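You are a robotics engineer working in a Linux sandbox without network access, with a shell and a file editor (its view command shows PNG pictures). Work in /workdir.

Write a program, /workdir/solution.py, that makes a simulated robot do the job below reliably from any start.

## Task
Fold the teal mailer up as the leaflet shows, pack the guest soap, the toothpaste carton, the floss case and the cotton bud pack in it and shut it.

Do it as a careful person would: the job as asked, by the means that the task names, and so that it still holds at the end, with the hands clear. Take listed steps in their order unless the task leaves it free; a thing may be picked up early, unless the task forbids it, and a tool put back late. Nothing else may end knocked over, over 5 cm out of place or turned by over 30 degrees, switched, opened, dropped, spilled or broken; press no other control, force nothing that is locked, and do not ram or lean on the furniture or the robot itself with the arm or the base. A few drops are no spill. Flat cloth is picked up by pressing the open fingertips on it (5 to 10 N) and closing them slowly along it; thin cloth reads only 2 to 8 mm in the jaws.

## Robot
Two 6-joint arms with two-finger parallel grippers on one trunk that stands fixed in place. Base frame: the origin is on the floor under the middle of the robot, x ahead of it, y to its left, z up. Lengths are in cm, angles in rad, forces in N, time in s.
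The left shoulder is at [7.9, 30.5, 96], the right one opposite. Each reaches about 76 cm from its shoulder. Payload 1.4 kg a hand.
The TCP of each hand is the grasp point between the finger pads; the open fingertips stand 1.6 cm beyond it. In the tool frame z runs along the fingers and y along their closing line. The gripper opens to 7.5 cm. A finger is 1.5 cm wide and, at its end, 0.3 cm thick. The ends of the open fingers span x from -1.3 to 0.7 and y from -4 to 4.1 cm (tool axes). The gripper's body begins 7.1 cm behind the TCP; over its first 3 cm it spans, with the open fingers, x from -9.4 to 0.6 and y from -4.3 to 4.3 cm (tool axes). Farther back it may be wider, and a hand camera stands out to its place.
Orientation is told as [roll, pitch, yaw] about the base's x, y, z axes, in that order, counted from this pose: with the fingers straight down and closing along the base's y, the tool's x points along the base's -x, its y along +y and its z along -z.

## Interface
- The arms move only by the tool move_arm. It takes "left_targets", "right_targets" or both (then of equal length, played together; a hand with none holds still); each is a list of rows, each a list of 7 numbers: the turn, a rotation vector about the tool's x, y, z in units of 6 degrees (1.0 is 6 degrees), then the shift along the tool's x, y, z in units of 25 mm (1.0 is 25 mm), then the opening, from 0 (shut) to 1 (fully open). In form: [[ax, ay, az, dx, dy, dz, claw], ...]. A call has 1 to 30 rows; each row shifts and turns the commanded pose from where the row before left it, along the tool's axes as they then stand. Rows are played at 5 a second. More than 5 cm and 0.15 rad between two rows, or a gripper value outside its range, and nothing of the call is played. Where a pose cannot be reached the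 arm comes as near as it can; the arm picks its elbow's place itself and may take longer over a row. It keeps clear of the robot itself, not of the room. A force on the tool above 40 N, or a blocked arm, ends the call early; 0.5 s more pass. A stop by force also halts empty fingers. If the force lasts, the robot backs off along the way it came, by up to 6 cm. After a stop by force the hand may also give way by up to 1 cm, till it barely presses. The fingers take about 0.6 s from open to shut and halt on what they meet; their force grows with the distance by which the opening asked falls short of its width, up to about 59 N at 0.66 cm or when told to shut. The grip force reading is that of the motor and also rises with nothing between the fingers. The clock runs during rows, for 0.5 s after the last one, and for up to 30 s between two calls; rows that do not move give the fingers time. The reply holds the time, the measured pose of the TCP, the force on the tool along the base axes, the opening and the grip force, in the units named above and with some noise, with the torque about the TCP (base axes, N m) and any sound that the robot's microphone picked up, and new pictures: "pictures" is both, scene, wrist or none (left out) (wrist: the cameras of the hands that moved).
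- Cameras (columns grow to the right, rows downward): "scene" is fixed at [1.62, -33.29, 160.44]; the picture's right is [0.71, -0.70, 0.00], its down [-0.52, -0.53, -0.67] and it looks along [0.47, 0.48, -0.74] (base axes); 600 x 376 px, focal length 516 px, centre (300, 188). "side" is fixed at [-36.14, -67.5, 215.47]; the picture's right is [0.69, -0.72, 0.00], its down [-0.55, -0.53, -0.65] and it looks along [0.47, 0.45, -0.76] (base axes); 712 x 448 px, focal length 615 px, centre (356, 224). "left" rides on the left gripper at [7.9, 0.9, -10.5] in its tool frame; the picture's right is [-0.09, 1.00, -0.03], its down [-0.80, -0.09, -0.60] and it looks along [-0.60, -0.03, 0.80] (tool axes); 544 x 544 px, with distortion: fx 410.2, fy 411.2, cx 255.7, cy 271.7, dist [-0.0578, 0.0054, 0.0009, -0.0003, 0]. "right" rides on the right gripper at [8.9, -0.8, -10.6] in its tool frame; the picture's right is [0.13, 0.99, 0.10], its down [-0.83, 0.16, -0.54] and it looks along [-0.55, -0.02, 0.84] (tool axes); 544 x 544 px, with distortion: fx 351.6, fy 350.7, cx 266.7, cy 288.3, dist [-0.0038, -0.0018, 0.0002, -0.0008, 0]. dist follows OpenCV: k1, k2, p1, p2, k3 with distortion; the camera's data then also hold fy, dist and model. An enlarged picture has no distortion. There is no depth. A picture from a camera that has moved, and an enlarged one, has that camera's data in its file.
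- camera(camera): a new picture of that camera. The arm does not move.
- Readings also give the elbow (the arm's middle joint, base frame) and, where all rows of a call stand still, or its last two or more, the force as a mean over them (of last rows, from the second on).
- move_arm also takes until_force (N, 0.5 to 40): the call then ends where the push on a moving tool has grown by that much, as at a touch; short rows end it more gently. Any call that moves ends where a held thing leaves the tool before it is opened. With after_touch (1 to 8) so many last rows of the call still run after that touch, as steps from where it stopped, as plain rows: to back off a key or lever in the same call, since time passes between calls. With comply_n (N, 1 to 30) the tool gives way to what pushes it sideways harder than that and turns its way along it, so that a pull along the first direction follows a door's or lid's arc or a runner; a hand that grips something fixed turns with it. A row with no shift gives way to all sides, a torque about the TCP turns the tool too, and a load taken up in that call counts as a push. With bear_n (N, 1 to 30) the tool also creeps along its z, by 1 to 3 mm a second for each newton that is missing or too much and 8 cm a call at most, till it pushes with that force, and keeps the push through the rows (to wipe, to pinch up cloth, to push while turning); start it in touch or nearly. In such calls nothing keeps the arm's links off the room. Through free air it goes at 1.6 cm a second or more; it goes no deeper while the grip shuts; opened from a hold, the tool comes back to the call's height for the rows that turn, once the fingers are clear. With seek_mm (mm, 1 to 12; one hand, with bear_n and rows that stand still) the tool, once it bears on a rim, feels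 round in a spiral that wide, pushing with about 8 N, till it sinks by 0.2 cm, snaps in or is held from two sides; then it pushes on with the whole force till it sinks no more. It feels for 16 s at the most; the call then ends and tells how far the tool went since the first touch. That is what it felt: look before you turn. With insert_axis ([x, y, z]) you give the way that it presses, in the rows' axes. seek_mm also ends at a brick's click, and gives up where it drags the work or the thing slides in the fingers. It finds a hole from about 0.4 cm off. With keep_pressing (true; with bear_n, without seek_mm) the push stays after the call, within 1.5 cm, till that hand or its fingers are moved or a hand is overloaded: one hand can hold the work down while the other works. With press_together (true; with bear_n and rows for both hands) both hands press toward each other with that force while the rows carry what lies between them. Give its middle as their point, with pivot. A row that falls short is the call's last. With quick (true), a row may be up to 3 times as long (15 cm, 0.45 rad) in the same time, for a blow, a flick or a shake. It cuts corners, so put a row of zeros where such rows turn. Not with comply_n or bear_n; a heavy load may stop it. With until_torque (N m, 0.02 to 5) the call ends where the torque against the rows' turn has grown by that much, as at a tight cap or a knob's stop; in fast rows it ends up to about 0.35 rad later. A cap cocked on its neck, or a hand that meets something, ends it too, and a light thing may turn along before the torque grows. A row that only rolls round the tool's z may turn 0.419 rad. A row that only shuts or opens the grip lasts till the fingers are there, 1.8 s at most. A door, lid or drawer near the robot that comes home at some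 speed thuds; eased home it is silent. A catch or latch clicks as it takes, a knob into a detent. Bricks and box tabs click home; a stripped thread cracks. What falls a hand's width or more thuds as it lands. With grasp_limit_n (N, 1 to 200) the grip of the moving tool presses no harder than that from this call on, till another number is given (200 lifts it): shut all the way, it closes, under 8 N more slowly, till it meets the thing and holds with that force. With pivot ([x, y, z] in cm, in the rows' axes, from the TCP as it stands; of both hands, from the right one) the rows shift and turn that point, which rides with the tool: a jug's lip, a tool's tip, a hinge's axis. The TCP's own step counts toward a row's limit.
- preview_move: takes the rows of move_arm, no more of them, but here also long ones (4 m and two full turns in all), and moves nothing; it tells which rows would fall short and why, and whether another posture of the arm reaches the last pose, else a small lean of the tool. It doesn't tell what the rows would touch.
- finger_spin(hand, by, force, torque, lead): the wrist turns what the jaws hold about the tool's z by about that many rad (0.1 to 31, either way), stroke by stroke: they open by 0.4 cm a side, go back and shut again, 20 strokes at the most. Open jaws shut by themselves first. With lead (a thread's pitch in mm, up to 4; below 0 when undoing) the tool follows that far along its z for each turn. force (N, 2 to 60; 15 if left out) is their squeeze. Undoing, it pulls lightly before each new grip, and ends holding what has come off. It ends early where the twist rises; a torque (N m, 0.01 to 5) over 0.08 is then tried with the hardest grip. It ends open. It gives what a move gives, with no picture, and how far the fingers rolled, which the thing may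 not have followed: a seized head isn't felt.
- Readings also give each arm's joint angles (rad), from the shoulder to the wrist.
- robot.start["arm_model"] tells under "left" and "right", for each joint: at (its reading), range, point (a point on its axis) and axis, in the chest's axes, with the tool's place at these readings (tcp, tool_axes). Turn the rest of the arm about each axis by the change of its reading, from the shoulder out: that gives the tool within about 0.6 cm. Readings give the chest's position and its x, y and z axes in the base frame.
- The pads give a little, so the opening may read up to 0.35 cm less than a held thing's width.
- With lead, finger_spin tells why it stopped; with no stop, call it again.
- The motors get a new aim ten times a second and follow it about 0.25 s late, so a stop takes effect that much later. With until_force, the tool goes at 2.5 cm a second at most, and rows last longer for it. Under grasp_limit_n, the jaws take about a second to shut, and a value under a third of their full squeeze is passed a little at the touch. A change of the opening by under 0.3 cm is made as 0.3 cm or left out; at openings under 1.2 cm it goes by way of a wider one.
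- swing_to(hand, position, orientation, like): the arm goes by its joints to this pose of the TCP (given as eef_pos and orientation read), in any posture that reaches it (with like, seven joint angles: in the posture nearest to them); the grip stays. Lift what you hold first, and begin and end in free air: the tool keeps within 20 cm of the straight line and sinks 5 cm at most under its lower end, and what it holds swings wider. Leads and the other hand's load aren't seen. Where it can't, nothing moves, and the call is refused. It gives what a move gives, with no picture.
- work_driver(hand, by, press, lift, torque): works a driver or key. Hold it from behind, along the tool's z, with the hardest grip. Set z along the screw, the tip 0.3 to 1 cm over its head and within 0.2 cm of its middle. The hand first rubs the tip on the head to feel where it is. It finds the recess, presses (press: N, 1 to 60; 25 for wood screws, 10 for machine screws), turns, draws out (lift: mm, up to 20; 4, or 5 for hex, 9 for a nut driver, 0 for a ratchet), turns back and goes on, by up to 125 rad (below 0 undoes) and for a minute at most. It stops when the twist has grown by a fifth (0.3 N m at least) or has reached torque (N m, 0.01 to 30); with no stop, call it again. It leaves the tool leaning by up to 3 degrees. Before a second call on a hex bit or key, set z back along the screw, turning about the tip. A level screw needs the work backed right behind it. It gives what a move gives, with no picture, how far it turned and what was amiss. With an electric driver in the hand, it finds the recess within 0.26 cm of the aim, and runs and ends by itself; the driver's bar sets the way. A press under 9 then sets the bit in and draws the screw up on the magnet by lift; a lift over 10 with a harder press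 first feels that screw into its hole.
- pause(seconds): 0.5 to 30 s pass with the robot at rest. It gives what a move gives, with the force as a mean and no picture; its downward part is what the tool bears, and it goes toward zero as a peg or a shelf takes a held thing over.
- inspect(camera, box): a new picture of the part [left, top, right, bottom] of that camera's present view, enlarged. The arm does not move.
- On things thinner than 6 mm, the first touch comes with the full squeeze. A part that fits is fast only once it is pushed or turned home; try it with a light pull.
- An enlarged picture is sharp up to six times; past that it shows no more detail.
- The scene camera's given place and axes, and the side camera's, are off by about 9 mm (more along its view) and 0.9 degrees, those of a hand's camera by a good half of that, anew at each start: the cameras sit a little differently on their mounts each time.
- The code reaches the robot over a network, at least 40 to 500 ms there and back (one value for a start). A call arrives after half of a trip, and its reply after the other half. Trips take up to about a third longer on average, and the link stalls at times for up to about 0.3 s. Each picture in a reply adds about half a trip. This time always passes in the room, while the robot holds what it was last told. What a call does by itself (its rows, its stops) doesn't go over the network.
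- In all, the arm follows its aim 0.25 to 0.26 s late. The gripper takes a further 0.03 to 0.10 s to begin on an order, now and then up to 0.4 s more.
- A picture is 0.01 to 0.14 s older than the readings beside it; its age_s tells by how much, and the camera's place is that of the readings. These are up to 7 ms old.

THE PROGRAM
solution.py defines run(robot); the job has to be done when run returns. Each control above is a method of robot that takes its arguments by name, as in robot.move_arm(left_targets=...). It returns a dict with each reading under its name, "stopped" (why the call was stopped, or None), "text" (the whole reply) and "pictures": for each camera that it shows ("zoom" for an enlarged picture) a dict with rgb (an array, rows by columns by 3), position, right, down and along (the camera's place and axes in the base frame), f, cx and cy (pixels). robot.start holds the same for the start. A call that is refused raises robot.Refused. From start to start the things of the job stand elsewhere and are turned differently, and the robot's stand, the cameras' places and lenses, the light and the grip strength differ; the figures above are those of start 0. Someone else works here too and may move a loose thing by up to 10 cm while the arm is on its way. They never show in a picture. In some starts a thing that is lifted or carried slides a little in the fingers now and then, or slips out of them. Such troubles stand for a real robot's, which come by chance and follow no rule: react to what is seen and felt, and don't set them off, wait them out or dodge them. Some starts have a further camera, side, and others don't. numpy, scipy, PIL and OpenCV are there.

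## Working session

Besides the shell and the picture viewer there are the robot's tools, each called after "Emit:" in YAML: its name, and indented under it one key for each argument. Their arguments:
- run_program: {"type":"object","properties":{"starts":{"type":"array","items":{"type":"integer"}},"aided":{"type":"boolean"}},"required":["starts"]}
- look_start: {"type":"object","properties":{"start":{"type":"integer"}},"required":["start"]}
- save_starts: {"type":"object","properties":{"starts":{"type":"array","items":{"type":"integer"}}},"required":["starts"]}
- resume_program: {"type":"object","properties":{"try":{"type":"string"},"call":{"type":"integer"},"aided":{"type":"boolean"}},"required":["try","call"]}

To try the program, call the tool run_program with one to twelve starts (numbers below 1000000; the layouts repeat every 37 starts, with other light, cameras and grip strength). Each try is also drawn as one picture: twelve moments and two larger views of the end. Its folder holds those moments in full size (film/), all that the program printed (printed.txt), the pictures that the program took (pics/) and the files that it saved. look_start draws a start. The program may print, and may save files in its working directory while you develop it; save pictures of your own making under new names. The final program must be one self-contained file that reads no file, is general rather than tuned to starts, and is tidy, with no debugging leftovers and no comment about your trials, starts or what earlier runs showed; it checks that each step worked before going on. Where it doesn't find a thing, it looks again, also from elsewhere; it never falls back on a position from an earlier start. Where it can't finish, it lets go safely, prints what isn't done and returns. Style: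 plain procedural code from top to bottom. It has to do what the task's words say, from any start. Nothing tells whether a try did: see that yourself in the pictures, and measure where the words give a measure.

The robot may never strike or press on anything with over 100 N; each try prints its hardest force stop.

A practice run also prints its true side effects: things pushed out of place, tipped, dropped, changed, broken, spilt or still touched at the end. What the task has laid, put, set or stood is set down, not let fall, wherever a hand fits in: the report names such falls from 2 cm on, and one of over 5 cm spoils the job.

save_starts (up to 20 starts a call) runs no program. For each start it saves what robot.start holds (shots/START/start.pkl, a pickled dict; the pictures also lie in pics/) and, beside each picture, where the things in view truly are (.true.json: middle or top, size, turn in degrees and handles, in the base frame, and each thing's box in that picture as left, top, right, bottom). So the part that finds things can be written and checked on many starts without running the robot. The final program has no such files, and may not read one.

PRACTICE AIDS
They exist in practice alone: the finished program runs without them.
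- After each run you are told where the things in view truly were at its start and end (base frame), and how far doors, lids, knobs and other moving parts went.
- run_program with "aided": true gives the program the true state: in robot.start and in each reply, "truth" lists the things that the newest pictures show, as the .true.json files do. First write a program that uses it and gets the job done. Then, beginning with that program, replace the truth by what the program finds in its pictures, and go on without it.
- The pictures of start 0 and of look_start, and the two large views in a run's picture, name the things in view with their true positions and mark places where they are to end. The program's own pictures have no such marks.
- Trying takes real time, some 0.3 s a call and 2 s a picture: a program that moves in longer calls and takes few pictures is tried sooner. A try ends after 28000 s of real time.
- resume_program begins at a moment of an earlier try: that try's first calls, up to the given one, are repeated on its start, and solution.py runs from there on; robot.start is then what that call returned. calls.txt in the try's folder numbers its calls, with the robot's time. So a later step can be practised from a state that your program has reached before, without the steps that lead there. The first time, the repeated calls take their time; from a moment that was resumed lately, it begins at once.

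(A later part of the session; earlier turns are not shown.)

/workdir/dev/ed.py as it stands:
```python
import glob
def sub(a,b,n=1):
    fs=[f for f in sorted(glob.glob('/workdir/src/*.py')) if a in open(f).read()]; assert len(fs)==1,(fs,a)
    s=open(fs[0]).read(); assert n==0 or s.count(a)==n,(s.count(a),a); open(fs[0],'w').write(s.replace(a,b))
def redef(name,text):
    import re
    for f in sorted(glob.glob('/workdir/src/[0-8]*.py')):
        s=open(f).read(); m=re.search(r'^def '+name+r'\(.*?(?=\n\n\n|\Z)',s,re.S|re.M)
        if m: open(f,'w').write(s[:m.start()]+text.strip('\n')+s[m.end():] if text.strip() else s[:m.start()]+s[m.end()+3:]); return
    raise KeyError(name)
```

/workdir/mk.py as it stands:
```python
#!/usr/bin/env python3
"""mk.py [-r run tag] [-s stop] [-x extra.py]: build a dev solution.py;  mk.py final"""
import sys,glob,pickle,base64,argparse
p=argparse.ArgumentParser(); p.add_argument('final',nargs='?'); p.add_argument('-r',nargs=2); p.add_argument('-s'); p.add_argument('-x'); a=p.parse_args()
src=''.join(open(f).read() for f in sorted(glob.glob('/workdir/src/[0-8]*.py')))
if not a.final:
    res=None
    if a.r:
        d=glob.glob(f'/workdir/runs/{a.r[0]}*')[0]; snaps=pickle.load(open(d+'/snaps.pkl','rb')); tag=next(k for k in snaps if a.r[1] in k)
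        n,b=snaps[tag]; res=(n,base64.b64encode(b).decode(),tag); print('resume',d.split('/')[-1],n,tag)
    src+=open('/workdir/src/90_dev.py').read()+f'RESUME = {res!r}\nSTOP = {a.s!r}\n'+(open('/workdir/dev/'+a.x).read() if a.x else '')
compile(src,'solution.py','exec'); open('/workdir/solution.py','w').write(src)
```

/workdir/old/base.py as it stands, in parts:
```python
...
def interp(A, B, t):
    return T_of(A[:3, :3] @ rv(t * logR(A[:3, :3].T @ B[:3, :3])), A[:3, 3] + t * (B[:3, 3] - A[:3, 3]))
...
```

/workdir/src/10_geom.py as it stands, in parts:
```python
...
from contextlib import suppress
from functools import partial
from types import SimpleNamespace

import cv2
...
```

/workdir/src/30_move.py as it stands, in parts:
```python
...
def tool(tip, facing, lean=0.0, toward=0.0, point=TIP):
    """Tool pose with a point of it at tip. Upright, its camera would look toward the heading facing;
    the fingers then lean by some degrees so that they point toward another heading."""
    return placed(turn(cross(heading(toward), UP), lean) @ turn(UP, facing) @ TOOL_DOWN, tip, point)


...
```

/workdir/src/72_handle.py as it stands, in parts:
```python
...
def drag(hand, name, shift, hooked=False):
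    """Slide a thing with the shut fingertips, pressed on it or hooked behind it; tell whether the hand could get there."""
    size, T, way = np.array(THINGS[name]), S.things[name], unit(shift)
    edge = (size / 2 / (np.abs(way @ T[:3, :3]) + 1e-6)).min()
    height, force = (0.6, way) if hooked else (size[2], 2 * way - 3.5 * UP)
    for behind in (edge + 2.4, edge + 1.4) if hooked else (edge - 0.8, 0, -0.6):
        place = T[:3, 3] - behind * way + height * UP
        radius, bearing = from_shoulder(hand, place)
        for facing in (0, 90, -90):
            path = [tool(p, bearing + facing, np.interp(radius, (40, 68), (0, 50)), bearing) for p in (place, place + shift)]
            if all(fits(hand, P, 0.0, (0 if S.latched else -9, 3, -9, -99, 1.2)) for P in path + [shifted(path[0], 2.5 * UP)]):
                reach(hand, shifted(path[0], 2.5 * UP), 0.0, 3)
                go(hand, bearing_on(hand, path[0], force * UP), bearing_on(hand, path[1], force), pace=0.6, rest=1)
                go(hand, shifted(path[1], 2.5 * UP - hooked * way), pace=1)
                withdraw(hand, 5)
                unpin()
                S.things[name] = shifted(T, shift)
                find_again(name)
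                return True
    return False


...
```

```bash
cd /workdir && cat > /tmp/e2.py <<'E'
exec(open('/workdir/dev/ed.py').read())
sub('''        for facing in (0, 90, -90):
            path = [tool(p, bearing + facing, np.interp(radius, (40, 68), (0, 50)), bearing) for p in (place, place + shift)]
''','''        for leaning, facing in product(((np.interp(radius, (40, 68), (0, 50)), bearing), (20, 0), (30, 0)), (0, 90, -90)):
            path = [tool(p, bearing + facing, *leaning) for p in (place, place + shift)]
''')
sub("from functools import partial\n","from functools import partial\nfrom itertools import product\n")
E
python3 /tmp/e2.py; cat src/40_see.py src/50_model.py src/62_views.py src/66_things.py
```

```text
# ---------------------------------------------------------------- cameras

def camera_pose(picture):
    return pose(orthonormal(np.array([picture["right"], picture["down"], picture["along"]]).T), picture["position"])


def project(lens, camera, X):
    c = (np.asarray(X, float) - camera[:3, 3]) @ camera[:3, :3]
    z = np.maximum(c[..., 2], 0.5)
    x, y = c[..., 0] / z, c[..., 1] / z
    if lens.get("dist") is not None:
        k1, k2, p1, p2, k3 = lens["dist"]
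        r2 = np.minimum(x * x + y * y, 2.0)
        d = 1 + r2 * (k1 + r2 * (k2 + r2 * k3))
        x, y = x * d + 2 * p1 * x * y + p2 * (r2 + 2 * x * x), y * d + p1 * (r2 + 2 * y * y) + 2 * p2 * x * y
    return np.stack([lens["f"] * x + lens["cx"] - 0.5, lens.get("fy", lens["f"]) * y + lens["cy"] - 0.5], -1)


def hand_hulls(opening):
    """Corner points of the convex pieces of a gripper, in its tool frame."""
    cuts = [(1.6, -0.7, 0.22), (-1.0, -3.1, 0.65), (-3.5, -5.5, 1.55), (-5.3, -9.4, 2.3), (-6.6, -9.4, 2.3)]
    hulls = [[(x, s * (opening / 2 + y), z) for z, back, thick in pair for x in (back, 0.6) for y in (0, thick)]
             for s in (1, -1) for pair in zip(cuts, cuts[1:])]
    hulls.append([(x, y, z) for x in (-9.4, 0.7) for y in (-4.4, 4.4) for z in (-6.2, -9.5)])
    return [np.array(hull, float) for hull in hulls]


def cover(lens, camera, hulls, grow):
    """Mask of what some convex pieces cover in a picture."""
    mask = np.zeros(lens["rgb"].shape[:2], np.uint8)
    for hull in hulls:
        if ((hull - camera[:3, 3]) @ camera[:3, 2]).max() > 1:
            cv2.fillConvexPoly(mask, cv2.convexHull(np.clip(project(lens, camera, hull), -9999, 9999).astype(np.int32)), 1)
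    return cv2.dilate(mask, np.ones((2 * grow + 1, 2 * grow + 1), np.uint8)) > 0


def smooth(rgb, sigma):
    return cv2.GaussianBlur(rgb.astype(np.float32), (0, 0), sigma)


def teal_mask(rgb):
    r, g, b = cv2.split(smooth(rgb, 1.0))
    return (g - r > 0.17 * (g + r) + 2) & (b < 1.35 * g) & (b > 0.6 * g)


def sample(image, uv, outside=0.0):
    return map_coordinates(image, [uv[..., 1], uv[..., 0]], order=1, cval=outside, prefilter=False)


def find_steps(image, uv, normals, reach):
    """Places near uv where the image falls most steeply along the normals, and by how much."""
    t = np.arange(-reach - 1, reach + 1.01, 0.5)
    values = sample(image, uv[:, None] + t[None, :, None] * normals[:, None], np.nan)
    fall, t = np.nan_to_num(values[:, :-4] - values[:, 4:]), t[2:-2]
    best = np.argmax(fall * (1 - 0.3 * (t / reach) ** 2), 1)
    i, k = np.clip(best, 1, len(t) - 2), np.arange(len(uv))
    a, b, c = fall[k, i - 1], fall[k, i], fall[k, i + 1]
    shift = t[i] + 0.25 * np.clip((a - c) / np.minimum(a - 2 * b + c, -1e-6), -2, 2)
    return uv + shift[:, None] * normals, np.where(best == i, b, 0)


def edge_normals(lens, camera, X, along, outward):
    uv = project(lens, camera, X)
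    tangent = project(lens, camera, X + 0.05 * along) - uv
    normals = np.c_[tangent[:, 1], -tangent[:, 0]] / (np.linalg.norm(tangent, axis=1)[:, None] + 1e-9)
    return uv, normals * np.sign(np.sum(normals * (project(lens, camera, X + 0.05 * outward) - uv), 1))[:, None]


def hidden(mask, uv):
    return sample(mask.astype(np.float32), uv, 1.0) > 0.01


# ---------------------------------------------------------------- the mailer
# Its frame lies in the middle of the floor panel: x to its right, y to its back, z up.

HALF = 0.15  # half the board's thickness


def mirrored(points):
    return points + [(-x, y) for x, y in points[::-1]]


def cut_panels():
    """For each panel: its parent, a point of its crease, the way it extends from there, and its outline when flat."""
    panels = {
        "floor": (None, (0, 0), (0, 1), mirrored([(10.33, -5.9), (10.33, 5.9)])),
        "front": ("floor", (0, -5.9), (0, -1), mirrored([(0.55, -11.05), (0.95, -11.45), (1.1, -12.0), (10.12, -12.0), (10.12, -5.9)])),
        "back": ("floor", (0, 5.9), (0, 1), mirrored([(10.12, 5.9), (10.12, 12.0)])),
        "lid": ("back", (0, 12.0), (0, 1), mirrored([(9.34, 12.0), (9.34, 23.53)])),
        "flap": ("lid", (0, 23.45), (0, 1), mirrored([(8.82, 23.45), (8.82, 26.8), (8.65, 27.64), (8.18, 28.36), (7.46, 28.83), (6.62, 29.0)]))}
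    ear = [(9.98, 6.23), (15.17, 6.23), (15.59, 6.64), (15.59, 10.24), (13.1, 11.62), (9.98, 11.85)]
    wing = [(9.2, 12.28), (9.95, 12.38), (11.0, 12.86), (12.0, 13.68), (12.85, 14.65), (13.7, 15.85), (14.49, 17.17), (14.49, 21.0), (9.2, 22.9)]
    for side, s in (("right ", 1), ("left ", -1)):
        for name, parent, crease, outline in (
                ("front ear", "front", 9.98, [(x, -y) for x, y in ear]), ("back ear", "back", 9.98, ear),
                ("outer", "floor", 10.33, [(10.33, -6.04), (16.58, -6.04), (16.58, 6.04), (10.33, 6.04)]),
                ("rim", side + "outer", 16.42, [(16.42, -5.66), (17.1, -5.64), (17.1, 5.64), (16.42, 5.66)]),
                ("inner", side + "rim", 17.1, [(17.1, -5.64), (23.16, -5.34), (23.16, 5.34), (17.1, 5.64)]),
                ("wing", "lid", 9.2, wing)):
            panels[side + name] = (parent, (s * crease, 0), (s, 0), [(s * x, y) for x, y in outline])
    return {name: SimpleNamespace(parent=parent, crease=np.array([*crease, 0.0]), way=np.array([*way, 0.0]), outline=np.array(outline, float))
            for name, (parent, crease, way, outline) in panels.items()}


PANELS = cut_panels()


def panel_poses(box, angles):
    """For each panel, the pose that takes its flat coordinates to the base frame."""
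    poses = {}
    for name, panel in PANELS.items():
        R = turn(cross(panel.way, UP), angles.get(name, 0.0))
        poses[name] = poses[panel.parent] @ pose(R, panel.crease - R @ panel.crease) if panel.parent else box
    return poses


def border(outline, gap=0.5):
    """Points along an outline, with the outward direction at each."""
    sign = np.sign(np.sum(outline[:, 0] * np.roll(outline[:, 1], -1) - outline[:, 1] * np.roll(outline[:, 0], -1)))
    points, normals = [], []
    for a, b in zip(outline, np.roll(outline, -1, 0)):
        count = max(1, int(np.linalg.norm(b - a) / gap))
        points += [(*(a + (i + 0.5) / count * (b - a)), 0.0) for i in range(count)]
        normals += [sign * unit([b[1] - a[1], a[0] - b[0], 0])] * count
    return np.array(points), np.array(normals)


def within(outline, point):
    return cv2.pointPolygonTest(outline.astype(np.float32), (float(point[0]), float(point[1])), False) >= 0


def is_tab(point):
    return abs(point[0]) > 23 and abs(abs(point[1]) - 3.1) < 1.4


def blank_border():
    points, normals = map(np.concatenate, zip(*[border(panel.outline) for panel in PANELS.values()]))
    free = np.array([not any(within(panel.outline, p) for panel in PANELS.values()) for p in points + 0.6 * normals])
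    tab = np.array([is_tab(p) for p in points])
    return points[free & ~tab] + HALF * UP, normals[free & ~tab]


BLANK, BLANK_OUT = blank_border()


# ---------------------------------------------------------------- views

def camera_of(name):
    """Lens and true pose of a camera."""
    return (S.arm[name].lens, hand_camera(name)) if name in HANDS else (S.fixed[name].picture, S.fixed[name].pose)


def usable_cameras():
    return [*HANDS, *[name for name, fixed in S.fixed.items() if fixed.in_blank is not None]]


def robot_mask(name, lens, camera):
    """Mask of what the arms hide from a camera."""
    mask = cover(lens, camera, [apply(where(hand), hull) for hand in HANDS for hull in hand_hulls(width(hand))], 7).astype(np.uint8)
    for hand in set(HANDS) - {name}:
        balls = arm_balls(hand, motor_angles(hand), 0)[2 * len(FINGER_BALLS):]
        for uv, depth, radius in zip(project(lens, camera, balls[:, :3]), apply(inv(camera), balls[:, :3])[:, 2], balls[:, 3]):
            if depth > radius + 2:
                cv2.circle(mask, (int(uv[0]), int(uv[1])), int(lens["f"] * (1.15 * radius + 0.3) / depth), 1, -1)
    return mask > 0


def make_view(name, picture, camera):
    """A picture with its camera's true pose, and its colours as they differ from the table's."""
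    r, g, b = cv2.split(smooth(picture["rgb"], 0.8) + 4)
    view = SimpleNamespace(name=name, lens=picture, camera=camera, blocked=robot_mask(name, picture, camera).astype(np.float32))
    colours = np.log(r / g), np.log(b / g), np.log(g)
    spots = np.array([(x, y, S.table) for x in range(35, 63) for y in range(-45, 46)], float)
    uv = project(picture, camera, spots[apply(inv(camera), spots)[:, 2] > 5])
    tones = np.array([sample(image, uv) for image in colours]).T[sample(view.blocked, uv, 1.0) == 0]
    tones, known = tones[(tones[:, 0] > -0.15) & (tones[:, 2] > 3.9)], S.table_tones.setdefault(name, [])
    if len(known) > 2:
        tones = tones[np.linalg.norm((tones - np.median(known, 0))[:, :2], axis=1) < 0.08]
    if len(tones) > 40:
        known.append(np.median(tones, 0))
    view.red, view.blue, view.light = (image - np.float32(level) for image, level in zip(colours, known[-1] if known else (0.04, -0.17, 4.8)))
    view.teal = np.clip(np.minimum((-view.red - 0.12) / 0.35, (0.62 - view.blue) / 0.2), 0, 1)
    return view


def take_view(name, centre=None, size=22.0):
    """A new view; that of a fixed camera is enlarged to some centimetres around a centre."""
    lens, camera = camera_of(name)
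    if name in HANDS or centre is None:
        return make_view(name, shoot(name), camera)
    full = np.array(lens["rgb"].shape[1::-1])
    half = np.minimum(lens["f"] * size / np.linalg.norm(centre - camera[:3, 3]) * np.array([1.2, 0.9]), full / 2)
    middle = np.clip(project(lens, camera, centre), half, full - half)
    picture = call("inspect", camera=name, box=[int(v) for v in (*(middle - half), *(middle + half))])["pictures"]["zoom"]
    return make_view(name, picture, camera @ inv(S.fixed[name].stated) @ camera_pose(picture))


# ---------------------------------------------------------------- seeing the things and the free table

THINGS = {"guest soap": (6.6, 4.4, 2.0), "cotton bud pack": (7.8, 3.6, 1.8),
          "toothpaste carton": (9.6, 2.6, 2.0), "floss case": (4.2, 4.2, 1.7)}
MAP_CORNER, MAP_SIZE, MAP_CELL = np.array([10.0, -70.0]), (160, 280), 0.5
MAP_X, MAP_Y = MAP_CORNER[:, None, None] + MAP_CELL * np.indices(MAP_SIZE)


def mapped(view, image, height=0.0):
    return top_view(view.lens, view.camera, image, S.table + height, MAP_CORNER, MAP_SIZE, MAP_CELL)


def on_map(image, places):
    return sample(image, ((places[..., :2] - MAP_CORNER) / MAP_CELL)[..., ::-1])


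def footprints(hulls):
    mask = np.zeros(MAP_SIZE, np.uint8)
    for hull in hulls:
        cv2.fillConvexPoly(mask, cv2.convexHull(np.round((hull[:, 1::-1] - MAP_CORNER[::-1]) / MAP_CELL).astype(np.int32)), 1)
    return mask > 0


def depth_within(mask):
    return MAP_CELL * cv2.distanceTransform(mask.astype(np.uint8), cv2.DIST_L2, 5)


def corners_of(name, T, grow=0.0):
    """A thing's corners, the upper ones first; its frame lies in the middle of its underside."""
    length, breadth, height = THINGS[name]
    return apply(T, [(a * (length / 2 + grow), b * (breadth / 2 + grow), z) for z in (height, 0) for a in (1, -1) for b in (1, -1)])


def ground_light(view):
    """How brightly the table would show around each pixel, shadows included."""
    weight = np.float32(np.hypot(view.red, view.blue) < 0.06) + (view.teal > 0.9)
    weight *= 1 - view.blocked
    total, count = (cv2.blur(cv2.blur(image, (81, 81)), (81, 81)) for image in (weight * (view.light + 0.3 * view.teal), weight))
    return total / (count + 0.01)


def likeness(view, name):
    """How much each pixel has a thing's colour, from -1 to 1."""
    red, blue = view.red, view.blue
    if name == "guest soap":
        like = np.minimum((red - 0.07) / 0.06, (blue - 0.07) / 0.06)
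    elif name == "toothpaste carton":
        like = np.minimum((blue - 0.08 + 0.45 * red) / 0.07, (blue - red - 0.36) / 0.12)
    elif name == "cotton bud pack":
        like = np.minimum((np.clip(view.light, 0, 0.5) * 0.4 - blue - 0.25) / 0.12, (0.4 - red) / 0.1)
    else:
        grey = np.minimum((blue - red - 0.05) / 0.1, 0.6) + np.clip((view.light - ground_light(view) - 0.2) / 0.15, -1.6, 0.8)
        like = np.minimum(grey, np.minimum(0.17 - np.abs(red + 0.1), 0.4 - blue) / 0.05)
    return cv2.morphologyEx(np.clip(like, -1, 1), cv2.MORPH_CLOSE, np.ones((5, 5), np.uint8)) * (1 - view.blocked)


def colour_mean(view, image, corners):
    """Mean of an image over what a convex body covers."""
    uv = project(view.lens, view.camera, corners)
    hull = cv2.convexHull(np.float32(uv))
    low, high = (np.clip(v, 0, image.shape[::-1]).astype(int) for v in (uv.min(0) - 1, uv.max(0) + 2))
    if (high <= low).any() or apply(inv(view.camera), corners)[:, 2].min() < 3:
        return 0.0
    mask = np.zeros((high - low)[::-1], np.uint8)
    cv2.fillConvexPoly(mask, np.round((hull - low) * 16).astype(np.int32), 1, shift=4)
    return (image[low[1]:high[1], low[0]:high[0]] * mask).sum() / max(1, mask.sum(), cv2.contourArea(hull))


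def fit_thing(views, likes, name, place):
    """The pose near a place at which a thing covers its colour best, and how sure that is."""
    length, breadth, _ = THINGS[name]

    def corners(x, grow=0.0):
        return corners_of(name, upright(x[0], x[1], S.table, x[2]), grow)

    best = np.array([*place, 0.0])
    seen = [(view, like, np.maximum(like, 0), view.lens["f"] / np.linalg.norm(view.camera[:3, 3] - (*place, S.table)))
            for view, like in zip(views, likes) if colour_mean(view, 1 - view.blocked, corners(best)) > 0.3]
    seen = sorted(seen, key=lambda s: -s[3])[:3]

    def score(x):  # its sides may be too dark to show their colour
        return sum(weight * (colour_mean(view, like, corners(x)[:4]) + colour_mean(view, alike, corners(x))) / 2 for view, like, alike, weight in seen)

    for step in (0.8, 0.4, 0.2, 0.1, 0.05):
        turns = range(-80, 91, 10) if step > 0.3 else (-20 * step, 20 * step)
        for _ in range(12):
            moves = [(0, 0, 0)] + [step * heading(best[2] + a) for a in (0, 90, 180, 270)] + [(0, 0, a) for a in turns]
            move = max(moves, key=lambda m: score(best + m))
            best = best + move
            if not any(move):
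                break
    # Its colour must not go on beside it, as it does on larger things.
    beside = [best + (size + 1.2) * heading(best[2] + a) for a, size in zip((0, 90, 180, 270), (length, breadth) * 2)]
    spill = total = 1e-6
    for view, _, alike, weight in seen:
        outside = alike * ~cover(view.lens, view.camera, [corners(best, 1.0)], 0)
        spill += weight * sum(colour_mean(view, outside, corners(x)) for x in beside)
        total += weight * max(0.5, colour_mean(view, 1 - view.blocked, corners(best)))
    return (score(best) - spill) / total, upright(best[0], best[1], S.table, best[2])


def spot_thing(views, name, area):
    """The pose of a thing, or None; area tells for the map how likely it is to lie there."""
    likes = [likeness(view, name) for view in views]
    votes = sum(mapped(view, like, 1.5) for view, like in zip(views, likes)) / (0.3 + sum(mapped(view, 1 - view.blocked, 1.5) for view in views))
    peaks = (cv2.GaussianBlur(votes, (0, 0), 2) - 1.5 * cv2.GaussianBlur(np.maximum(votes, 0), (0, 0), 8) + 0.5) * (area > 0)
    fitted = []
    while len(fitted) < 6 and peaks.max() > 0.2:
        place = np.array([MAP_X.flat[peaks.argmax()], MAP_Y.flat[peaks.argmax()]])
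        sure, T = fit_thing(views, likes, name, place)
        fitted.append((sure * on_map(area, T[None, :3, 3])[0], T))
        peaks[distances_from(place) < 5] = 0
    sure, T = max(fitted, key=lambda fit: fit[0], default=(0, None))
    return T if sure > 0.2 else None


def distances_from(place):
    return np.hypot(MAP_X - place[0], MAP_Y - place[1])


def map_table(views):
    """Mark where the table's top is, as far as nothing foreign stands on it."""
    votes = sum(mapped(view, np.float32(np.where((np.hypot(view.red, view.blue) < 0.085) & (view.light > -0.7), 1, -0.5) * (1 - view.blocked))) for view in views)
    bare = cv2.morphologyEx(np.uint8(cv2.GaussianBlur(votes, (0, 0), 1) > 0.1), cv2.MORPH_OPEN, np.ones((7, 7), np.uint8))
    middle = (np.abs(MAP_X - 46) < 10) & (np.abs(MAP_Y) < 40)
    blank = (depth_within(~footprints(panel_hulls(S.box))) < 1.5) & (MAP_X > 33)
    top = cv2.morphologyEx(np.uint8(bare | middle | blank), cv2.MORPH_CLOSE, np.ones((23, 23), np.uint8))
    labels = cv2.connectedComponents(top)[1]
    S.top = labels == labels[middle][0]


def hide_behind_walls(view, place):
    """Mark in a view those panels that stand between its camera and a place."""
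    line = [view.camera[:3, 3], place + UP]
    walls = [hull for hull, T in zip(panel_hulls(S.box), panel_poses(S.box, S.angles).values()) if apply(inv(T), line)[:, 2].prod() < 0]
    view.blocked[cover(view.lens, view.camera, walls, 2)] = 1


def search_area():
    return (depth_within(~S.top) < 6) * (np.abs(MAP_Y) < 63) * np.interp(MAP_X, (18, 22, 71, 79), (0, 1, 1, 0))


def find_things(names):
    """Look over the whole table for some things, if need be again from elsewhere."""
    for distance, places in ((44, ((28, 16), (29, 38), (48, 46), (62, 18))), (32, ((28, 50), (30, 26), (44, 52), (62, 44), (46, 26), (68, 10)))):
        views = [take_view(name) for name in usable_cameras()[2:]]
        for hand in HANDS:
            set_grip(hand, 1.0)
            views += [take_view(hand) for x, y in places if stand_over(hand, np.array([x, y * S.arm[hand].side, S.table]), distance)]
            park(hand)
        if not S.things:
            map_table(views)
        found = {name: spot_thing(views, name, search_area()) for name in names}
        S.things |= {name: T for name, T in found.items() if T is not None}
        names = [name for name, T in found.items() if T is None]
        if not names:
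            return
    raise Failed(f"the {names[0]} is not to be seen")
```

```bash
cd /workdir && cat src/60_calib.py
```

```text
# ---------------------------------------------------------------- the flat blank as a calibration target

ROUGH_HEIGHT = 74.0


def shift_scores(image, inside, outside, shifts):
    return (sample(image, inside[None] + shifts[:, None]) - sample(image, outside[None] + shifts[:, None])).sum(1)


def fit_blank(picture, camera, blocked, search):
    """Pose of a camera in the flat blank's frame, refined from a guess that may be some pixels off, and its covariance."""
    r, g, _ = cv2.split(smooth(picture["rgb"], 0.7))
    teal, along = teal_mask(picture["rgb"]), np.cross(UP, BLANK_OUT)
    if (teal & ~blocked).sum() < 800:
        return None
    level = np.median((g - r)[teal])
    if search:
        vote = cv2.GaussianBlur(np.where(blocked, 0, np.where(teal, 1, -1)).astype(np.float32), (0, 0), 2)
        shifts = np.array([(a, b) for a in range(-search, search + 1, 4) for b in range(-search, search + 1, 4)])
        guesses = []
        for roll in (-6, -3, 0, 3, 6):
            rolled = camera @ pose(turn(UP, roll))
            uv, n = edge_normals(picture, rolled, BLANK[::2], along[::2], BLANK_OUT[::2])
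            scores = shift_scores(vote, uv - 7 * n, uv + 7 * n, shifts)
            du, dv = shifts[scores.argmax()] / picture["f"]
            guesses.append((scores.max(), rolled @ pose(rot([dv, -du, 0]))))
        camera = max(guesses, key=lambda guess: guess[0])[1]
    guess, prior = camera, np.diag([0.3] * 3 + [120.0] * 3)
    for reach in (16, 12, 8, 6, 4, 3, 3):
        uv, n = edge_normals(picture, camera, BLANK, along, BLANK_OUT)
        found, fall = find_steps(g - r, uv, n, reach)
        seen = ~hidden(blocked, found) & (apply(inv(camera), BLANK)[:, 2] > 3)
        k = seen & (fall > 0.2 * level)
        if k.sum() < 40:
            return None
        for _ in range(3):
            miss = np.sum((project(picture, camera, BLANK[k]) - found[k]) * n[k], 1)
            J = np.array([np.sum((project(picture, camera @ nudge(e), BLANK[k]) - found[k]) * n[k], 1) - miss
                          for e in np.eye(6) * 1e-4]).T / 1e-4
            weight = 1 / (1 + (5 * miss / reach) ** 2)
            information = J.T @ (J * weight[:, None]) + prior
            camera = camera @ nudge(-np.linalg.solve(information, J.T @ (weight * miss) + prior @ offset(inv(guess) @ camera)))
    good = (np.abs(miss) < 0.8).sum()
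    if good < 40 or good < 0.55 * seen.sum():
        return None
    return camera, 0.5 * np.linalg.inv(information), good


def top_view(picture, camera, image, height, corner, size, cell):
    """An image of a camera as it lies on a level plane; x runs along the rows, y along the columns."""
    x, y = np.meshgrid(corner[0] + cell * np.arange(size[0]), corner[1] + cell * np.arange(size[1]), indexing="ij")
    uv = project(picture, camera, np.stack([x, y, np.full_like(x, height)], -1)).astype(np.float32)
    return cv2.remap(image, uv[..., 0], uv[..., 1], cv2.INTER_LINEAR)


def search_blank(picture, camera, blocked):
    """Rough pose of the flat blank in a picture."""
    cell, corner, half, height = 0.6, np.array([-20.0, -85.0]), 56, S.table + HALF
    vote = top_view(picture, camera, np.float32(np.where(teal_mask(picture["rgb"]), 1, -0.6) * ~blocked), height, corner, (230, 284), cell)
    best = -np.inf, None
    for yaw in range(0, 360, 3):
        shape = np.zeros((2 * half + 1, 2 * half + 1), np.uint8)
        for panel in PANELS.values():
            cv2.fillPoly(shape, [np.round((panel.outline @ turn(UP, yaw)[:2, :2].T)[:, ::-1] / cell + half).astype(np.int32)], 1)
        halo = cv2.dilate(shape, np.ones((9, 9), np.uint8))
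        scores = cv2.matchTemplate(vote, 2.0 * shape.astype(np.float32) - halo, cv2.TM_CCORR)
        if scores.max() > best[0]:
            x, y = corner + cell * (np.array(np.unravel_index(scores.argmax(), scores.shape)) + half)
            best = scores.max(), upright(x, y, height, yaw)
    return best[1]


def finger_edges():
    """Points on the open fingertips' outline as the hand's camera sees it, with the edges' directions."""
    points, along, outward = [], [], []
    for s in (1, -1):
        corners = np.array([(0.55, s * 4.39, -1.0), (0.55, s * 3.97, 1.6), (0.55, s * 3.75, 1.6), (-0.7, s * 3.75, 1.6), (-3.1, s * 3.75, -1.0)])
        for a, b, out, places in zip(corners, corners[1:], ((0, s, 0), (1, 0, 1), (0, -s, 0), (0, -s, 0)),
                                     (np.linspace(0.3, 0.92, 8), np.linspace(0.25, 0.65, 5), np.linspace(0.25, 0.85, 5), np.linspace(0.1, 0.6, 4))):
            points += [a + t * (b - a) for t in places]
            along += [unit(b - a)] * len(places)
            outward += [unit(out)] * len(places)
    return np.array(points), np.array(along), np.array(outward)


def find_fingertips(arm, pictures):
    """Match the open fingertips' outline, which stays dark in all of a hand's pictures."""
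    gray = smooth(np.max([p["rgb"].max(2) for p in pictures], 0), 0.6)
    points, along, outward = finger_edges()
    uv, normals = edge_normals(pictures[0], arm.seat, points, along, outward)
    shifts = np.array([(a, b) for a in range(-45, 46) for b in range(-45, 46)], float)
    dark = -np.log(np.minimum(gray, 2.2 * np.median(sample(gray, uv + (0, 70) - 12 * normals))) + 5)
    found, fall = np.zeros_like(uv), np.zeros(len(uv))
    for finger in (points[:, 1] > 0, points[:, 1] < 0):
        u, n = uv[finger], normals[finger]
        shift = shifts[shift_scores(dark, u - 2 * n, u + 2 * n, shifts).argmax()]
        found[finger], fall[finger] = find_steps(-gray, u + shift, n, 3)
    arm.tips = points[fall > 4], found[fall > 4], normals[fall > 4]


def arm_misfit(arm, error, places):
    """How badly a set of errors explains what the hand's camera saw."""
    seat = arm.seat @ nudge(error[16:])
    misfit = [(error - ERROR_MEAN) / ERROR_SPREAD]
    for view in arm.views:
        predicted = inv(places[view.place]) @ true_pose(arm, view.joints, error, view.load) @ seat
        misfit.append(view.weight @ offset(inv(view.camera) @ predicted))
    if arm.tips is not None:
        points, found, normals = arm.tips
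        misfit.append(np.sum((project(arm.lens, seat, points) - found) * normals, 1))
    return np.concatenate(misfit)


def calibrate():
    """Fit both arms' errors, the table's height and each place at which the blank was seen."""
    count, size = len(S.places), len(ERROR_MEAN)
    before = np.array([(T[0, 3], T[1, 3], yaw_of(T)) for T in S.places])

    def unpack(x):
        return [upright(a, b, x[-1], yaw) for a, b, yaw in x[2 * size:-1].reshape(count, 3)]

    def misfit(x):
        places = unpack(x)
        return np.concatenate([arm_misfit(S.arm[hand], x[i * size:(i + 1) * size], places) for i, hand in enumerate(HANDS)]
                              + [(x[2 * size:-1] - before.ravel()) / 5, [(x[-1] - ROUGH_HEIGHT) / 1.0]])

    x = np.concatenate([S.arm[hand].error for hand in HANDS] + [before.ravel(), [S.places[-1][2, 3]]])
    scale = np.concatenate([ERROR_SPREAD, ERROR_SPREAD, np.ones(3 * count + 1)])
    for robust in (False, True):
        x = least_squares(misfit, x, x_scale=scale, loss="soft_l1" if robust else "linear", f_scale=2.0, max_nfev=5).x
    for i, hand in enumerate(HANDS):
        S.arm[hand].error = x[i * size:(i + 1) * size]
    S.places = unpack(x)
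    S.box, S.table = S.places[-1], x[-1] - HALF
    for fixed in S.fixed.values():
        if fixed.in_blank is not None:
            fixed.pose = S.places[fixed.place] @ fixed.in_blank


def hand_camera(hand):
    arm = S.arm[hand]
    return where(hand) @ arm.seat @ nudge(arm.error[16:])


def shoot(name):
    return call("camera", camera=name)["pictures"][name]


def view_blank(hand, search):
    """Take a picture of the flat blank with a hand's camera and keep what it tells of the arm."""
    arm, picture = S.arm[hand], shoot(hand)
    blocked = cover(picture, arm.seat, hand_hulls(width(hand)), 16)
    fit = fit_blank(picture, inv(S.places[-1]) @ hand_camera(hand), blocked, search)
    if fit is not None:
        joints = motor_angles(hand)
        covariance = fit[1] + np.diag([0.06 ** 2] * 3 + [math.radians(0.12) ** 2] * 3)
        arm.views.append(SimpleNamespace(camera=fit[0], weight=np.linalg.cholesky(np.linalg.inv(covariance)).T,
                                         joints=joints, load=gravity_load(arm, joints), place=len(S.places) - 1))
    return picture


def vantage(hand, target, distance, facing=0.0, lean=None):
    """A tool pose from which the hand's camera has a place in the clear part of its picture."""
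    radius, bearing = from_shoulder(hand, target)
    lean = np.interp(radius, (25, 70), (-10, 30)) if lean is None else lean
    R = tool(target, bearing + facing, lean, bearing)[:3, :3]
    return placed(R, target - distance * (R @ unit([-0.35, 0, 0.94])), S.arm[hand].seat[:3, 3])


def find_blank():
    """Find the flat blank from above the table's middle and in the fixed cameras."""
    for x, y in ((45, 8), (45, 28), (60, 15)):
        found = []
        for name in (*HANDS, *S.fixed):
            if name in HANDS:
                swing({name: posture(name, vantage(name, np.array([x, y * S.arm[name].side, S.table]), 48, lean=12))[0]}, {name: 1.0}, rest=2)
            picture, camera = shoot(name), camera_of(name)[1]
            blocked = robot_mask(name, picture, camera)
            guess = search_blank(picture, camera, blocked)
            fit = fit_blank(picture, inv(guess) @ camera, blocked, 12 * (name in HANDS))
            if fit is not None:
                found.append((fit[2] * (1 if name in HANDS else 2), guess))
            if name in HANDS:
                swing({name: park_joints(name)})
        if found and max(count for count, _ in found) > 150:
            S.box = max(found, key=lambda f: f[0])[1]
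            return
    raise Failed("the flat mailer is not to be seen")


def view_blank_fixed(name):
    """Learn from the flat blank how a fixed camera truly stands."""
    fixed, picture = S.fixed[name], shoot(name)
    fit = fit_blank(picture, inv(S.box) @ fixed.pose, robot_mask(name, picture, fixed.pose), 36)
    if fit is not None:
        fixed.pose = S.box @ fit[0]
        view = take_view(name, apply(S.box, (0, 6, 0)), 27)
        closer = fit_blank(view.lens, inv(S.box) @ view.camera, view.blocked > 0, 0)
        fixed.in_blank, fixed.place = fit[0] if closer is None else closer[0] @ inv(view.camera) @ fixed.pose, len(S.places) - 1


def viewing_postures(hand, count, rng):
    """Varied postures from which a hand's camera sees much of the blank."""
    arm, centre, candidates = S.arm[hand], apply(S.box, (0, 6, 0)), []
    bearing = from_shoulder(hand, centre)[1]
    border_points = apply(S.box, BLANK[::4])
    for _ in range(1500):
        R = tool((0, 0, 0), bearing + rng.uniform(-95, 95), rng.uniform(0, 50), bearing + rng.uniform(-110, 110))[:3, :3]
        eye = centre + np.r_[rng.uniform(-9, 9, 2), 0] - rng.uniform(26, 46) * (R @ unit([-0.35, 0, 0.94]))
        T = pose(R, eye - R @ arm.seat[:3, 3])
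        uv = project(arm.lens, T @ arm.seat, border_points)
        visible = np.mean((uv.min(1) > 10) & (uv[:, 0] < 534) & (uv[:, 1] < 290))
        if T[2, 3] > centre[2] + 11 and 22 < T[0, 3] < 50 and T[1, 3] * arm.side > -12 and visible > 0.5 and fits(hand, T, 1.0, ROOMY):
            candidates.append(posture(hand, T)[0])
            if len(candidates) >= 8 * count:
                break
    chosen = []
    while candidates and len(chosen) < count:
        known = chosen + [view.joints for view in arm.views] or [arm.aim_joints]
        chosen.append(candidates.pop(int(np.argmax([min(np.linalg.norm((q - k) * (2, 1, 1, 1, 1, 0.6)) for k in known) for q in candidates]))))
    ordered = [arm.aim_joints]
    while chosen:
        ordered.append(chosen.pop(int(np.argmin([np.abs(q - ordered[-1]).max() for q in chosen]))))
    return ordered[1:]


def survey(count):
    """Look at the flat blank from several postures of each arm, and calibrate the arms and cameras on it."""
    S.places.append(S.box)
    rng = np.random.default_rng(len(S.places))
    for hand in HANDS:
        arm, pictures = S.arm[hand], []
        for q in viewing_postures(hand, count, rng):
            with suppress(Failed):
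                travel(hand, q, 1.0, rest=2)
                pictures.append(view_blank(hand, 24 if arm.tips is not None else 72))
        if arm.tips is None and pictures:
            find_fingertips(arm, pictures)
        park(hand)
    for name in S.fixed:
        view_blank_fixed(name)
    calibrate()


def begin(robot):
    start = robot.start
    S.robot, S.reply, S.balls, S.adrift, S.held, S.pin, S.clicks = robot, start, {}, set(), None, None, 0
    S.arm = {hand: new_arm(start, hand) for hand in HANDS}
    for hand, arm in S.arm.items():
        arm.lens = start["pictures"][hand]
        arm.seat = inv(arm.aim) @ camera_pose(arm.lens)
    S.fixed = {name: SimpleNamespace(picture=picture, pose=camera_pose(picture), stated=camera_pose(picture), in_blank=None)
               for name, picture in start["pictures"].items() if name not in HANDS}
    S.places, S.table, S.table_tones, S.things, S.pushes, S.tried = [], ROUGH_HEIGHT, {}, {}, [], []
    S.box, S.angles, S.loose, S.latched = None, dict.fromkeys(PANELS, 0.0), set(), set()
    swing({hand: park_joints(hand) for hand in HANDS}, dict.fromkeys(HANDS, 1.0))
```

```bash
cd /workdir && cat src/80_walls.py src/82_sides.py
```

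```text
# ---------------------------------------------------------------- the front and back walls
# The blank lies across the robot for these steps, with one hand on either end of it.

def ends():
    """The hands at the blank's front and at its back, and the side of it that is nearer to the robot."""
    return ("left", "right", 1) if S.box[0, 0] < 0 else ("right", "left", -1)


def lift_edge(hand, name, along):
    for attempt in range(5):
        if S.angles[name] > 5.5:
            return
        hinge = hinge_of(name, along)
        S.angles[name] = max(S.angles[name], sprung(prise(hand, hinge, hinge.length, 14 + attempt, 30)))
        S.loose.add(name)
        look()
    raise Failed(f"the {name}'s edge does not come up")


def raise_front_edge():
    front, back, near = ends()
    pin(back, (near, 210, 40, -90), (3 * near, 1, 0.45), 23)
    lift_edge(front, "front", 4 * near)


def crease_flap():
    """Bend the flap up, which gives a hold for raising the back."""
    front, back, near = ends()
    pin(front, (near, 150, 42, 90), (2 * near, 15, 0.45), 23)
    lift_edge(back, "flap", 2 * near)
    hinge, angle = hinge_of("flap", 2 * near), S.angles["flap"]
    R = flat_on(back, spot(hinge, 0, 4), -hinge.flat, 48)
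    slip_under(back, hinge, R, angle, hinge.length)
    go(back, *[pushing(back, hinge, R, a, 4.1, 1.1) for a in span(angle, 132)], pace=0.7, rest=1)
    press_on(back, hinge, R, 134, 4.1, 1.1, 4, 2)
    go(back, *[pushing(back, hinge, R, a, 4.1, 0) for a in span(130, 50)], pace=1.2)
    withdraw(back, 4)
    look({"flap": 74}, by=[back])


def swing_lid_up():
    front, back, near = ends()
    pin(front, (near, 180, 32, 90), (3 * near, -2.5, 0.45), 20)
    hinge, root = hinge_of("back", 3 * near), hinge_of("flap", 3 * near)
    slope = polar(hinge, root.centre)[1]
    if slope < 7:
        T = placed(flat_on(back, root.centre, -hinge.flat, 90 - S.angles["flap"] - slope), spot(root, S.angles["flap"], 2.0, 0))
        way = [swung(hinge, a) @ swung(root, -0.35 * a) @ T for a in np.linspace(0, 40, 6)]
        reach(back, T, 0.4)
        set_grip(back, 0.0, grasp_limit_n=20)
        go(back, *way, pace=1.5, rest=2)
        go(back, *way[-2:1:-1], pace=1.5)
        let_go(back)
        look({"back": 14, "lid": -3})
    else:
        R = flat_on(back, spot(hinge, 0, 18), -hinge.flat, 45)
        reach(back, placed(R, spot(hinge, slope - 6, 19.5, 0)), 0.0, 2)
        go(back, placed(R, spot(hinge, max(1, slope - 9), 16, 0)), pace=1)
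        go(back, *[pushing(back, hinge, R, a, 16, 1.1) for a in span(slope, 108)], pace=1.5, rest=1)
        go(back, *[pushing(back, hinge, R, a, 16, 0) for a in span(104, 42)], pace=2.5)
        withdraw(back)
        look({"back": 46}, by=[back])


def fold_back():
    front, back, near = ends()
    pin(front, (near, 180, 32, 90), (3 * near, -2.5, 0.45), 20)
    hinge, angle = hinge_of("back", 3 * near), S.angles["back"]

    def axes(a):
        return flat_on(back, spot(hinge, 0, 6), -hinge.flat, np.interp(a, (55, 100), (68, 45)))

    reach(back, placed(axes(angle), spot(hinge, angle, 11, -3.5)), 0.0, 0)
    go(back, placed(axes(angle), spot(hinge, angle, 4.9, -0.8)), pace=1.5)
    go(back, *[pushing(back, hinge, axes(a), a, 4.9, np.interp(a, (angle, 95, 110), (0.3, 1.2, 2.4))) for a in span(angle, 136)], pace=0.7, rest=1)
    press_on(back, hinge, axes(136), 149, 4.8, 2.4, 6, 25)
    go(back, *[pushing(back, hinge, axes(136), a, 4.9, 0) for a in span(140, 70)], pace=1.2)
    withdraw(back)
    look({"back": 87, "lid": -20, "left back ear": -20, "right back ear": -20}, by=[back])


def fold_front():
    front, back, near = ends()
    pin(back, (near, 175, 20, 190), (4 * near, 1.7, 0.45), 23)
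    hinge, angle = hinge_of("front", 2.5 * near), S.angles["front"]
    R = flat_on(front, spot(hinge, 0, 4), -hinge.flat, 48)
    slip_under(front, hinge, R, angle, hinge.length)
    go(front, *[pushing(front, hinge, R, a, 4.7, 1.1) for a in span(angle, 136)], pace=0.7, rest=1)
    press_on(front, hinge, R, 149, 4.7, 1.1, 5, 25)
    go(front, *[pushing(front, hinge, R, a, 4.7, 0) for a in span(140, 70)], pace=1.2)
    withdraw(front)
    look({"front": 86, "left front ear": -8, "right front ear": -8}, by=[front])


def work_pose():
    return upright(WORK_X, 0, S.box[2, 3], -90)


def faces_robot():
    miss = inv(work_pose()) @ S.box
    return abs(yaw_of(miss)) < 6 and np.linalg.norm(miss[:2, 3]) < 2


def turn_box():
    """Take the mailer by its flap and slide it toward the pose in which it faces the robot."""
    park(*HANDS)
    look()
    hinge, angle, options = hinge_of("flap"), S.angles["flap"], []
    for hand in HANDS:
        for sign in (1, -1):
            z, y = -outward(hinge, angle), sign * outward(hinge, angle + 90)
            grip = inv(S.box) @ placed(np.c_[cross(y, z), y, z], spot(hinge, angle, 2.8, 0))
            if fits(hand, S.box @ grip @ pose(p=(0, 0, -5)), 0.5):
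                q, way = posture(hand, S.box @ grip)[0], []
                for t in np.linspace(0, 1, 11):
                    q, room = solve(S.arm[hand], blend(S.box, work_pose(), t) @ grip, q)
                    if room < 0.15 or body_gap(hand, q, 0) < 1:
                        break
                    way.append(blend(S.box, work_pose(), t))
                options.append((way, hand, grip))
    way, hand, grip = max(options, key=lambda option: len(option[0]), default=([], None, None))
    if len(way) < 2:
        raise Failed("the flap is out of reach")
    reach(hand, S.box @ grip, 0.5)
    set_grip(hand, 0.0, grasp_limit_n=20)
    go(hand, *[shifted(T @ grip, 0.6 * UP) for T in way], way[-1] @ grip, pace=1.2, rest=2)
    S.box = way[-1]
    let_go(hand, 0.5, 5)
    look(moved=5, by=[hand])


# ---------------------------------------------------------------- the ears and the side walls
# The mailer faces the robot from here on, so each hand has one side of it.

def hold_floor(hand):
    side = S.arm[hand].side
    pin(hand, (side, 80, 35, 55), (-5 * side, 0, 0.45), 14)


def fold_ear(hand, wall):
    hold_floor(other(hand))
    name, side = f"{hand} {wall} ear", -S.arm[hand].side
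    hinge, angle = hinge_of(name, 7.6 if wall == "back" else -7.6), min(S.angles[name], -10 if wall == "back" else -40)
    stances = ((90, 140), (50, 40), (180, 105)) if wall == "back" else ((170, 165), (40, 28), (145, 200))

    def axes(a):
        return stance(side, *[np.interp(a, (0, 160), pair) for pair in stances])

    def aim(a, share):
        return pushing(hand, hinge, axes(a), a, 4.5, share, -0.55)

    reach(hand, placed(axes(angle), spot(hinge, angle, 4.5, -2.0)), 0.0, 4)
    go(hand, aim(angle - 5, 0), *[aim(a, 1.1) for a in span(angle, 172)], pace=0.7, rest=4)
    if S.angles[name] > 60:
        call("pause", seconds=10)
    go(hand, *[aim(a, 0) for a in span(170, 70)], pace=1.2)
    withdraw(hand, 5)
    look({name: 95})


def square_wall(hand, wall):
    """Set a wall upright by its ear."""
    side, end, before = -S.arm[hand].side, 1 if wall == "back" else -1, min(S.angles[wall], 86)
    hinge, T = hinge_of(wall), placed(stance(side, 90, 35 + 10 * end, 90), at(9.85 * side, 2.2 * end, 3.2))
    reach(hand, swung(hinge, before - 90) @ T, 0.4, 5)
    set_grip(hand, 0.0, grasp_limit_n=8)
    go(hand, *[swung(hinge, a - 90) @ T for a in span(before, 92)], bearing_on(hand, swung(hinge, 4) @ T, -2 * UP), pace=0.4, rest=2)
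    let_go(hand)
    look({wall: 88})


def rolling(hand, turned):
    """Aim and opening of a hand whose inner pad has turned the inner wall so far, while its outer pad backs the outer wall."""
    side = -S.arm[hand].side
    hinge = hinge_of(hand + " outer", np.interp(turned, (150, 230), (-0.3, 0.4)))
    outer = min(90, turned - 20)
    rim = outer + np.interp(turned - outer, (20, 60, 125), (8, 35, 96))
    radius = np.interp(turned, (30, 70, 185, 238), (4.5, 2.8, 2.8, 5.3))
    place = spot(hinge, turned, radius, -HALF) + 6.09 * outward(hinge, outer) + 0.68 * outward(hinge, rim)
    lean, forward = np.interp(turned, (110, 180, 225, 240), (48, 30, 10, 0)), np.interp(turned, (60, 150, 230), (0, 20, 30))
    R = S.box[:3, :3] @ turn((0, side, 0), lean) @ tool((0, 0, 0), 90, forward, 90)[:3, :3]
    gap = (np.interp(turned, (112, 130, 170, 195), (2.0, 1.2, 1.0, HALF)) + (hinge.centre - place) @ hinge.flat) / math.cos(math.radians(lean))
    gap = min(gap, 7.5) if turned > 112 else np.interp(turned, (75, 108), (0, 5.2))
    pad = np.array([TIP[0], side * gap / 2, TIP[2]])
    force = np.interp(turned, (100, 118, 200, 238), (1.4, 4.0, 4.0, 1.0)) * outward(hinge, turned + 90) - np.interp(turned, (180, 210, 238), (0, 3, 1)) * hinge.flat
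    return bearing_on(hand, placed(R, place, pad), force, pad), gap / 7.5


def side_edge(hand):
    """Distance and angle of a side's free edge from the floor's crease."""
    return polar(hinge_of(hand + " outer"), apply(panel_poses(S.box, S.angles)[hand + " inner"], (-23.2 * S.arm[hand].side, 0, 0)))


def lift_side(hand):
    hold_floor(other(hand))
    S.angles[hand + " inner"] = sprung(0.63 * prise(hand, hinge_of(hand + " rim"), 6.74, 10, 42, 2))
    S.loose.add(hand + " inner")
    look()


def roll_over(hand):
    """Raise a side wall and roll it over the ears, till the fingers stand on either side of it."""
    side, hinge, (radius, angle) = -S.arm[hand].side, hinge_of(hand + " outer", -0.3), side_edge(hand)
    panels = descendants(hand + " outer")
    half_rolled = sum(S.angles[name] for name in panels) > 130
    aims, openings = zip(*[rolling(hand, a) for a in span(142 if half_rolled else 30, 240, 8)])
    if half_rolled and S.angles[hand + " outer"] > 78:
        aims, openings = [placed(stance(side, 90, 30, 90), at(9.4 * side, 0.3, z)) for z in (8.5, 1.9)], [0.5]
        reach(hand, aims[0], openings[0], 2)
    elif half_rolled:
        reach(hand, shifted(aims[0], 5 * hinge.flat - UP), openings[0], 3)
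        go(hand, shifted(aims[0], -UP), pace=0.8)
    elif angle < 30:
        slip_under(hand, hinge, stance(side, 90, 48, 180), angle, radius)
    else:
        reach(hand, aims[0], 0.0, 2)
    S.angles |= dict.fromkeys(panels, 60.0)
    S.loose |= set(panels)
    with suppress(Failed):  # the wall may shut with a jerk, which stops the move
        go(hand, *aims, grip=openings, pace=0.8, rest=1)
    if np.linalg.norm(tip_of(hand) - at(9 * side, 0.3, 1.9)) > 2:
        raise Failed("the fingers do not go down beside the wall")


def squeeze_wall(hand):
    """Squeeze a rolled wall's tabs across the floor, then stroke them down into their slots with a light grip."""
    side = -S.arm[hand].side
    R = stance(side, 90, 30, 90)
    go(S.pin.hand, bearing_on(S.pin.hand, S.pin.pose, -6 * UP), pace=1.0)
    for squeeze in (12, 24, 36, 200, 200):
        with suppress(Failed):
            go(hand, placed(R, at((10.48 - min(width(hand), 2.8) / 2) * side, 0.4, 1.2)), grip=0.0, rest=2, grasp_limit_n=squeeze)
        if width(hand) < 0.95:
            break
    go(S.pin.hand, braced(0 * UP), pace=1.0)
    T = placed(R, at(10.05 * side, 0.4, 1.2))
    go(hand, T, grasp_limit_n=5, rest=2)
    for force in (9, 15, 19):
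        go(hand, bearing_on(hand, T, -force * UP), pace=0.7, rest=2)
        if S.clicks:
            return
        T = placed(R, at(10.05 * side, 0.4, 2.2))
        go(hand, where(hand))
        set_grip(hand, 1.25 / 7.5, grasp_limit_n=200)
        go(hand, T, pace=0.5)
        set_grip(hand, 0.85 / 7.5)


def roll_side(hand):
    """Roll a side wall in and press it till its tabs click."""
    hold_floor(other(hand))
    for wall, least in (("back", 180), ("front", 180), ("back", 83), ("front", 83)):
        if not S.latched and S.angles[hand + " outer"] < 25 and S.angles[wall] < least:
            square_wall(hand, wall)
    roll_over(hand)
    squeeze_wall(hand)
    let_go(hand, 0.4, 7)
    rolled = dict.fromkeys(descendants(hand + " outer"), 90.0)
    look(rolled, by=[hand])
    if S.angles[hand + " outer"] > (70 if S.clicks else 82):
        S.angles |= rolled
        press_rim(hand)
        if S.clicks:
            locked = rolled | dict.fromkeys(("front", "back", hand + " front ear", hand + " back ear"), 90.0)
            S.angles, S.loose, S.latched, S.clicks = S.angles | locked, S.loose - set(locked), S.latched | {hand}, 0


def hold_rim(hand):
    side = S.arm[hand].side
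    pin(hand, (side, 90, 52, 0), (-10 * side, 0, 6.45), 15)


def press_rim(hand):
    side = -S.arm[hand].side
    T = placed(stance(side, 180, 20, 90), at(9.7 * side, 0, 6.6))
    reach(hand, shifted(T, UP), 0.0, 2)
    go(hand, T, bearing_on(hand, T, -4 * UP), pace=0.5, rest=1)
    go(hand, bearing_on(hand, T, -12 * UP), bearing_on(hand, T, -25 * UP), pace=0.7, rest=1)
    go(hand, bearing_on(hand, T, -10 * UP), T, shifted(T, 3 * UP), pace=1)
```

```bash
cd /workdir && ./mk.py final && python3 - <<'E'
import re,ast
s=open('/workdir/solution.py').read()
t=ast.parse(s)
names=[n.name for n in t.body if isinstance(n,(ast.FunctionDef,ast.ClassDef))]+[x.id for n in t.body if isinstance(n,ast.Assign) for tt in n.targets for x in ast.walk(tt) if isinstance(x,ast.Name)]
used=[x.id for x in ast.walk(t) if isinstance(x,ast.Name) and isinstance(x.ctx,ast.Load)]
print([n for n in names if n not in used])
for f in ast.walk(t):
    if isinstance(f,ast.FunctionDef):
        st={x.id for x in ast.walk(f) if isinstance(x,ast.Name) and isinstance(x.ctx,ast.Store)}|{a.arg for a in f.args.args}
        ld={x.id for x in ast.walk(f) if isinstance(x,ast.Name) and isinstance(x.ctx,ast.Load)}
        if st-ld-{'_'}: print(f.name,st-ld-{'_'})
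print(len(s.splitlines()), max(map(len,s.splitlines())))
E
(timeout 500 python3 dev/sim.py 2 3 5 6 7 > /tmp/s1.txt 2>&1 & timeout 500 python3 dev/sim.py 8 9 10 11 13 > /tmp/s2.txt 2>&1; wait); tail -n 12 /tmp/s1.txt /tmp/s2.txt | cut -c1-220; ./mk.py
```

```text
['run']
2357 165
==> /tmp/s1.txt <==
   pushes 2 10s

--- start 6 [44.5, 4.7, 73.3] -155.0
The mailer is folded, packed and shut.
calls 565 pics 0 real 44 retries []
   pushes 2 10s

--- start 7 [53.6, 22.6, 74.5] 102.0
The mailer is folded, packed and shut.
calls 555 pics 0 real 54 retries []
   pushes 3 10s


==> /tmp/s2.txt <==
   pushes 2 11s
drag guest soap [-7.83 -1.66  0.  ] True True
--- start 11 [40.8, 15.2, 74.6] -96.0
The mailer is folded, packed and shut.
calls 564 pics 0 real 44 retries []
   pushes 4 12s

--- start 13 [38.6, -5.8, 73.5] -102.0
The mailer is folded, packed and shut.
calls 565 pics 0 real 54 retries []
   pushes 3 10s
```

```bash
cd /workdir && grep -h "retries\|Not fin" /tmp/s1.txt /tmp/s2.txt; df -h /workdir | tail -1; du -sh runs
```

```text
calls 572 pics 0 real 12 retries []
calls 572 pics 0 real 24 retries []
calls 558 pics 0 real 34 retries []
calls 565 pics 0 real 44 retries []
calls 555 pics 0 real 54 retries []
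calls 546 pics 0 real 10 retries []
calls 567 pics 0 real 21 retries []
calls 574 pics 0 real 32 retries ['set the guest soap aside']
calls 564 pics 0 real 44 retries []
calls 565 pics 0 real 54 retries []
/dev/vda        252G  9.4G   72G  12% /
7.9G	runs
```

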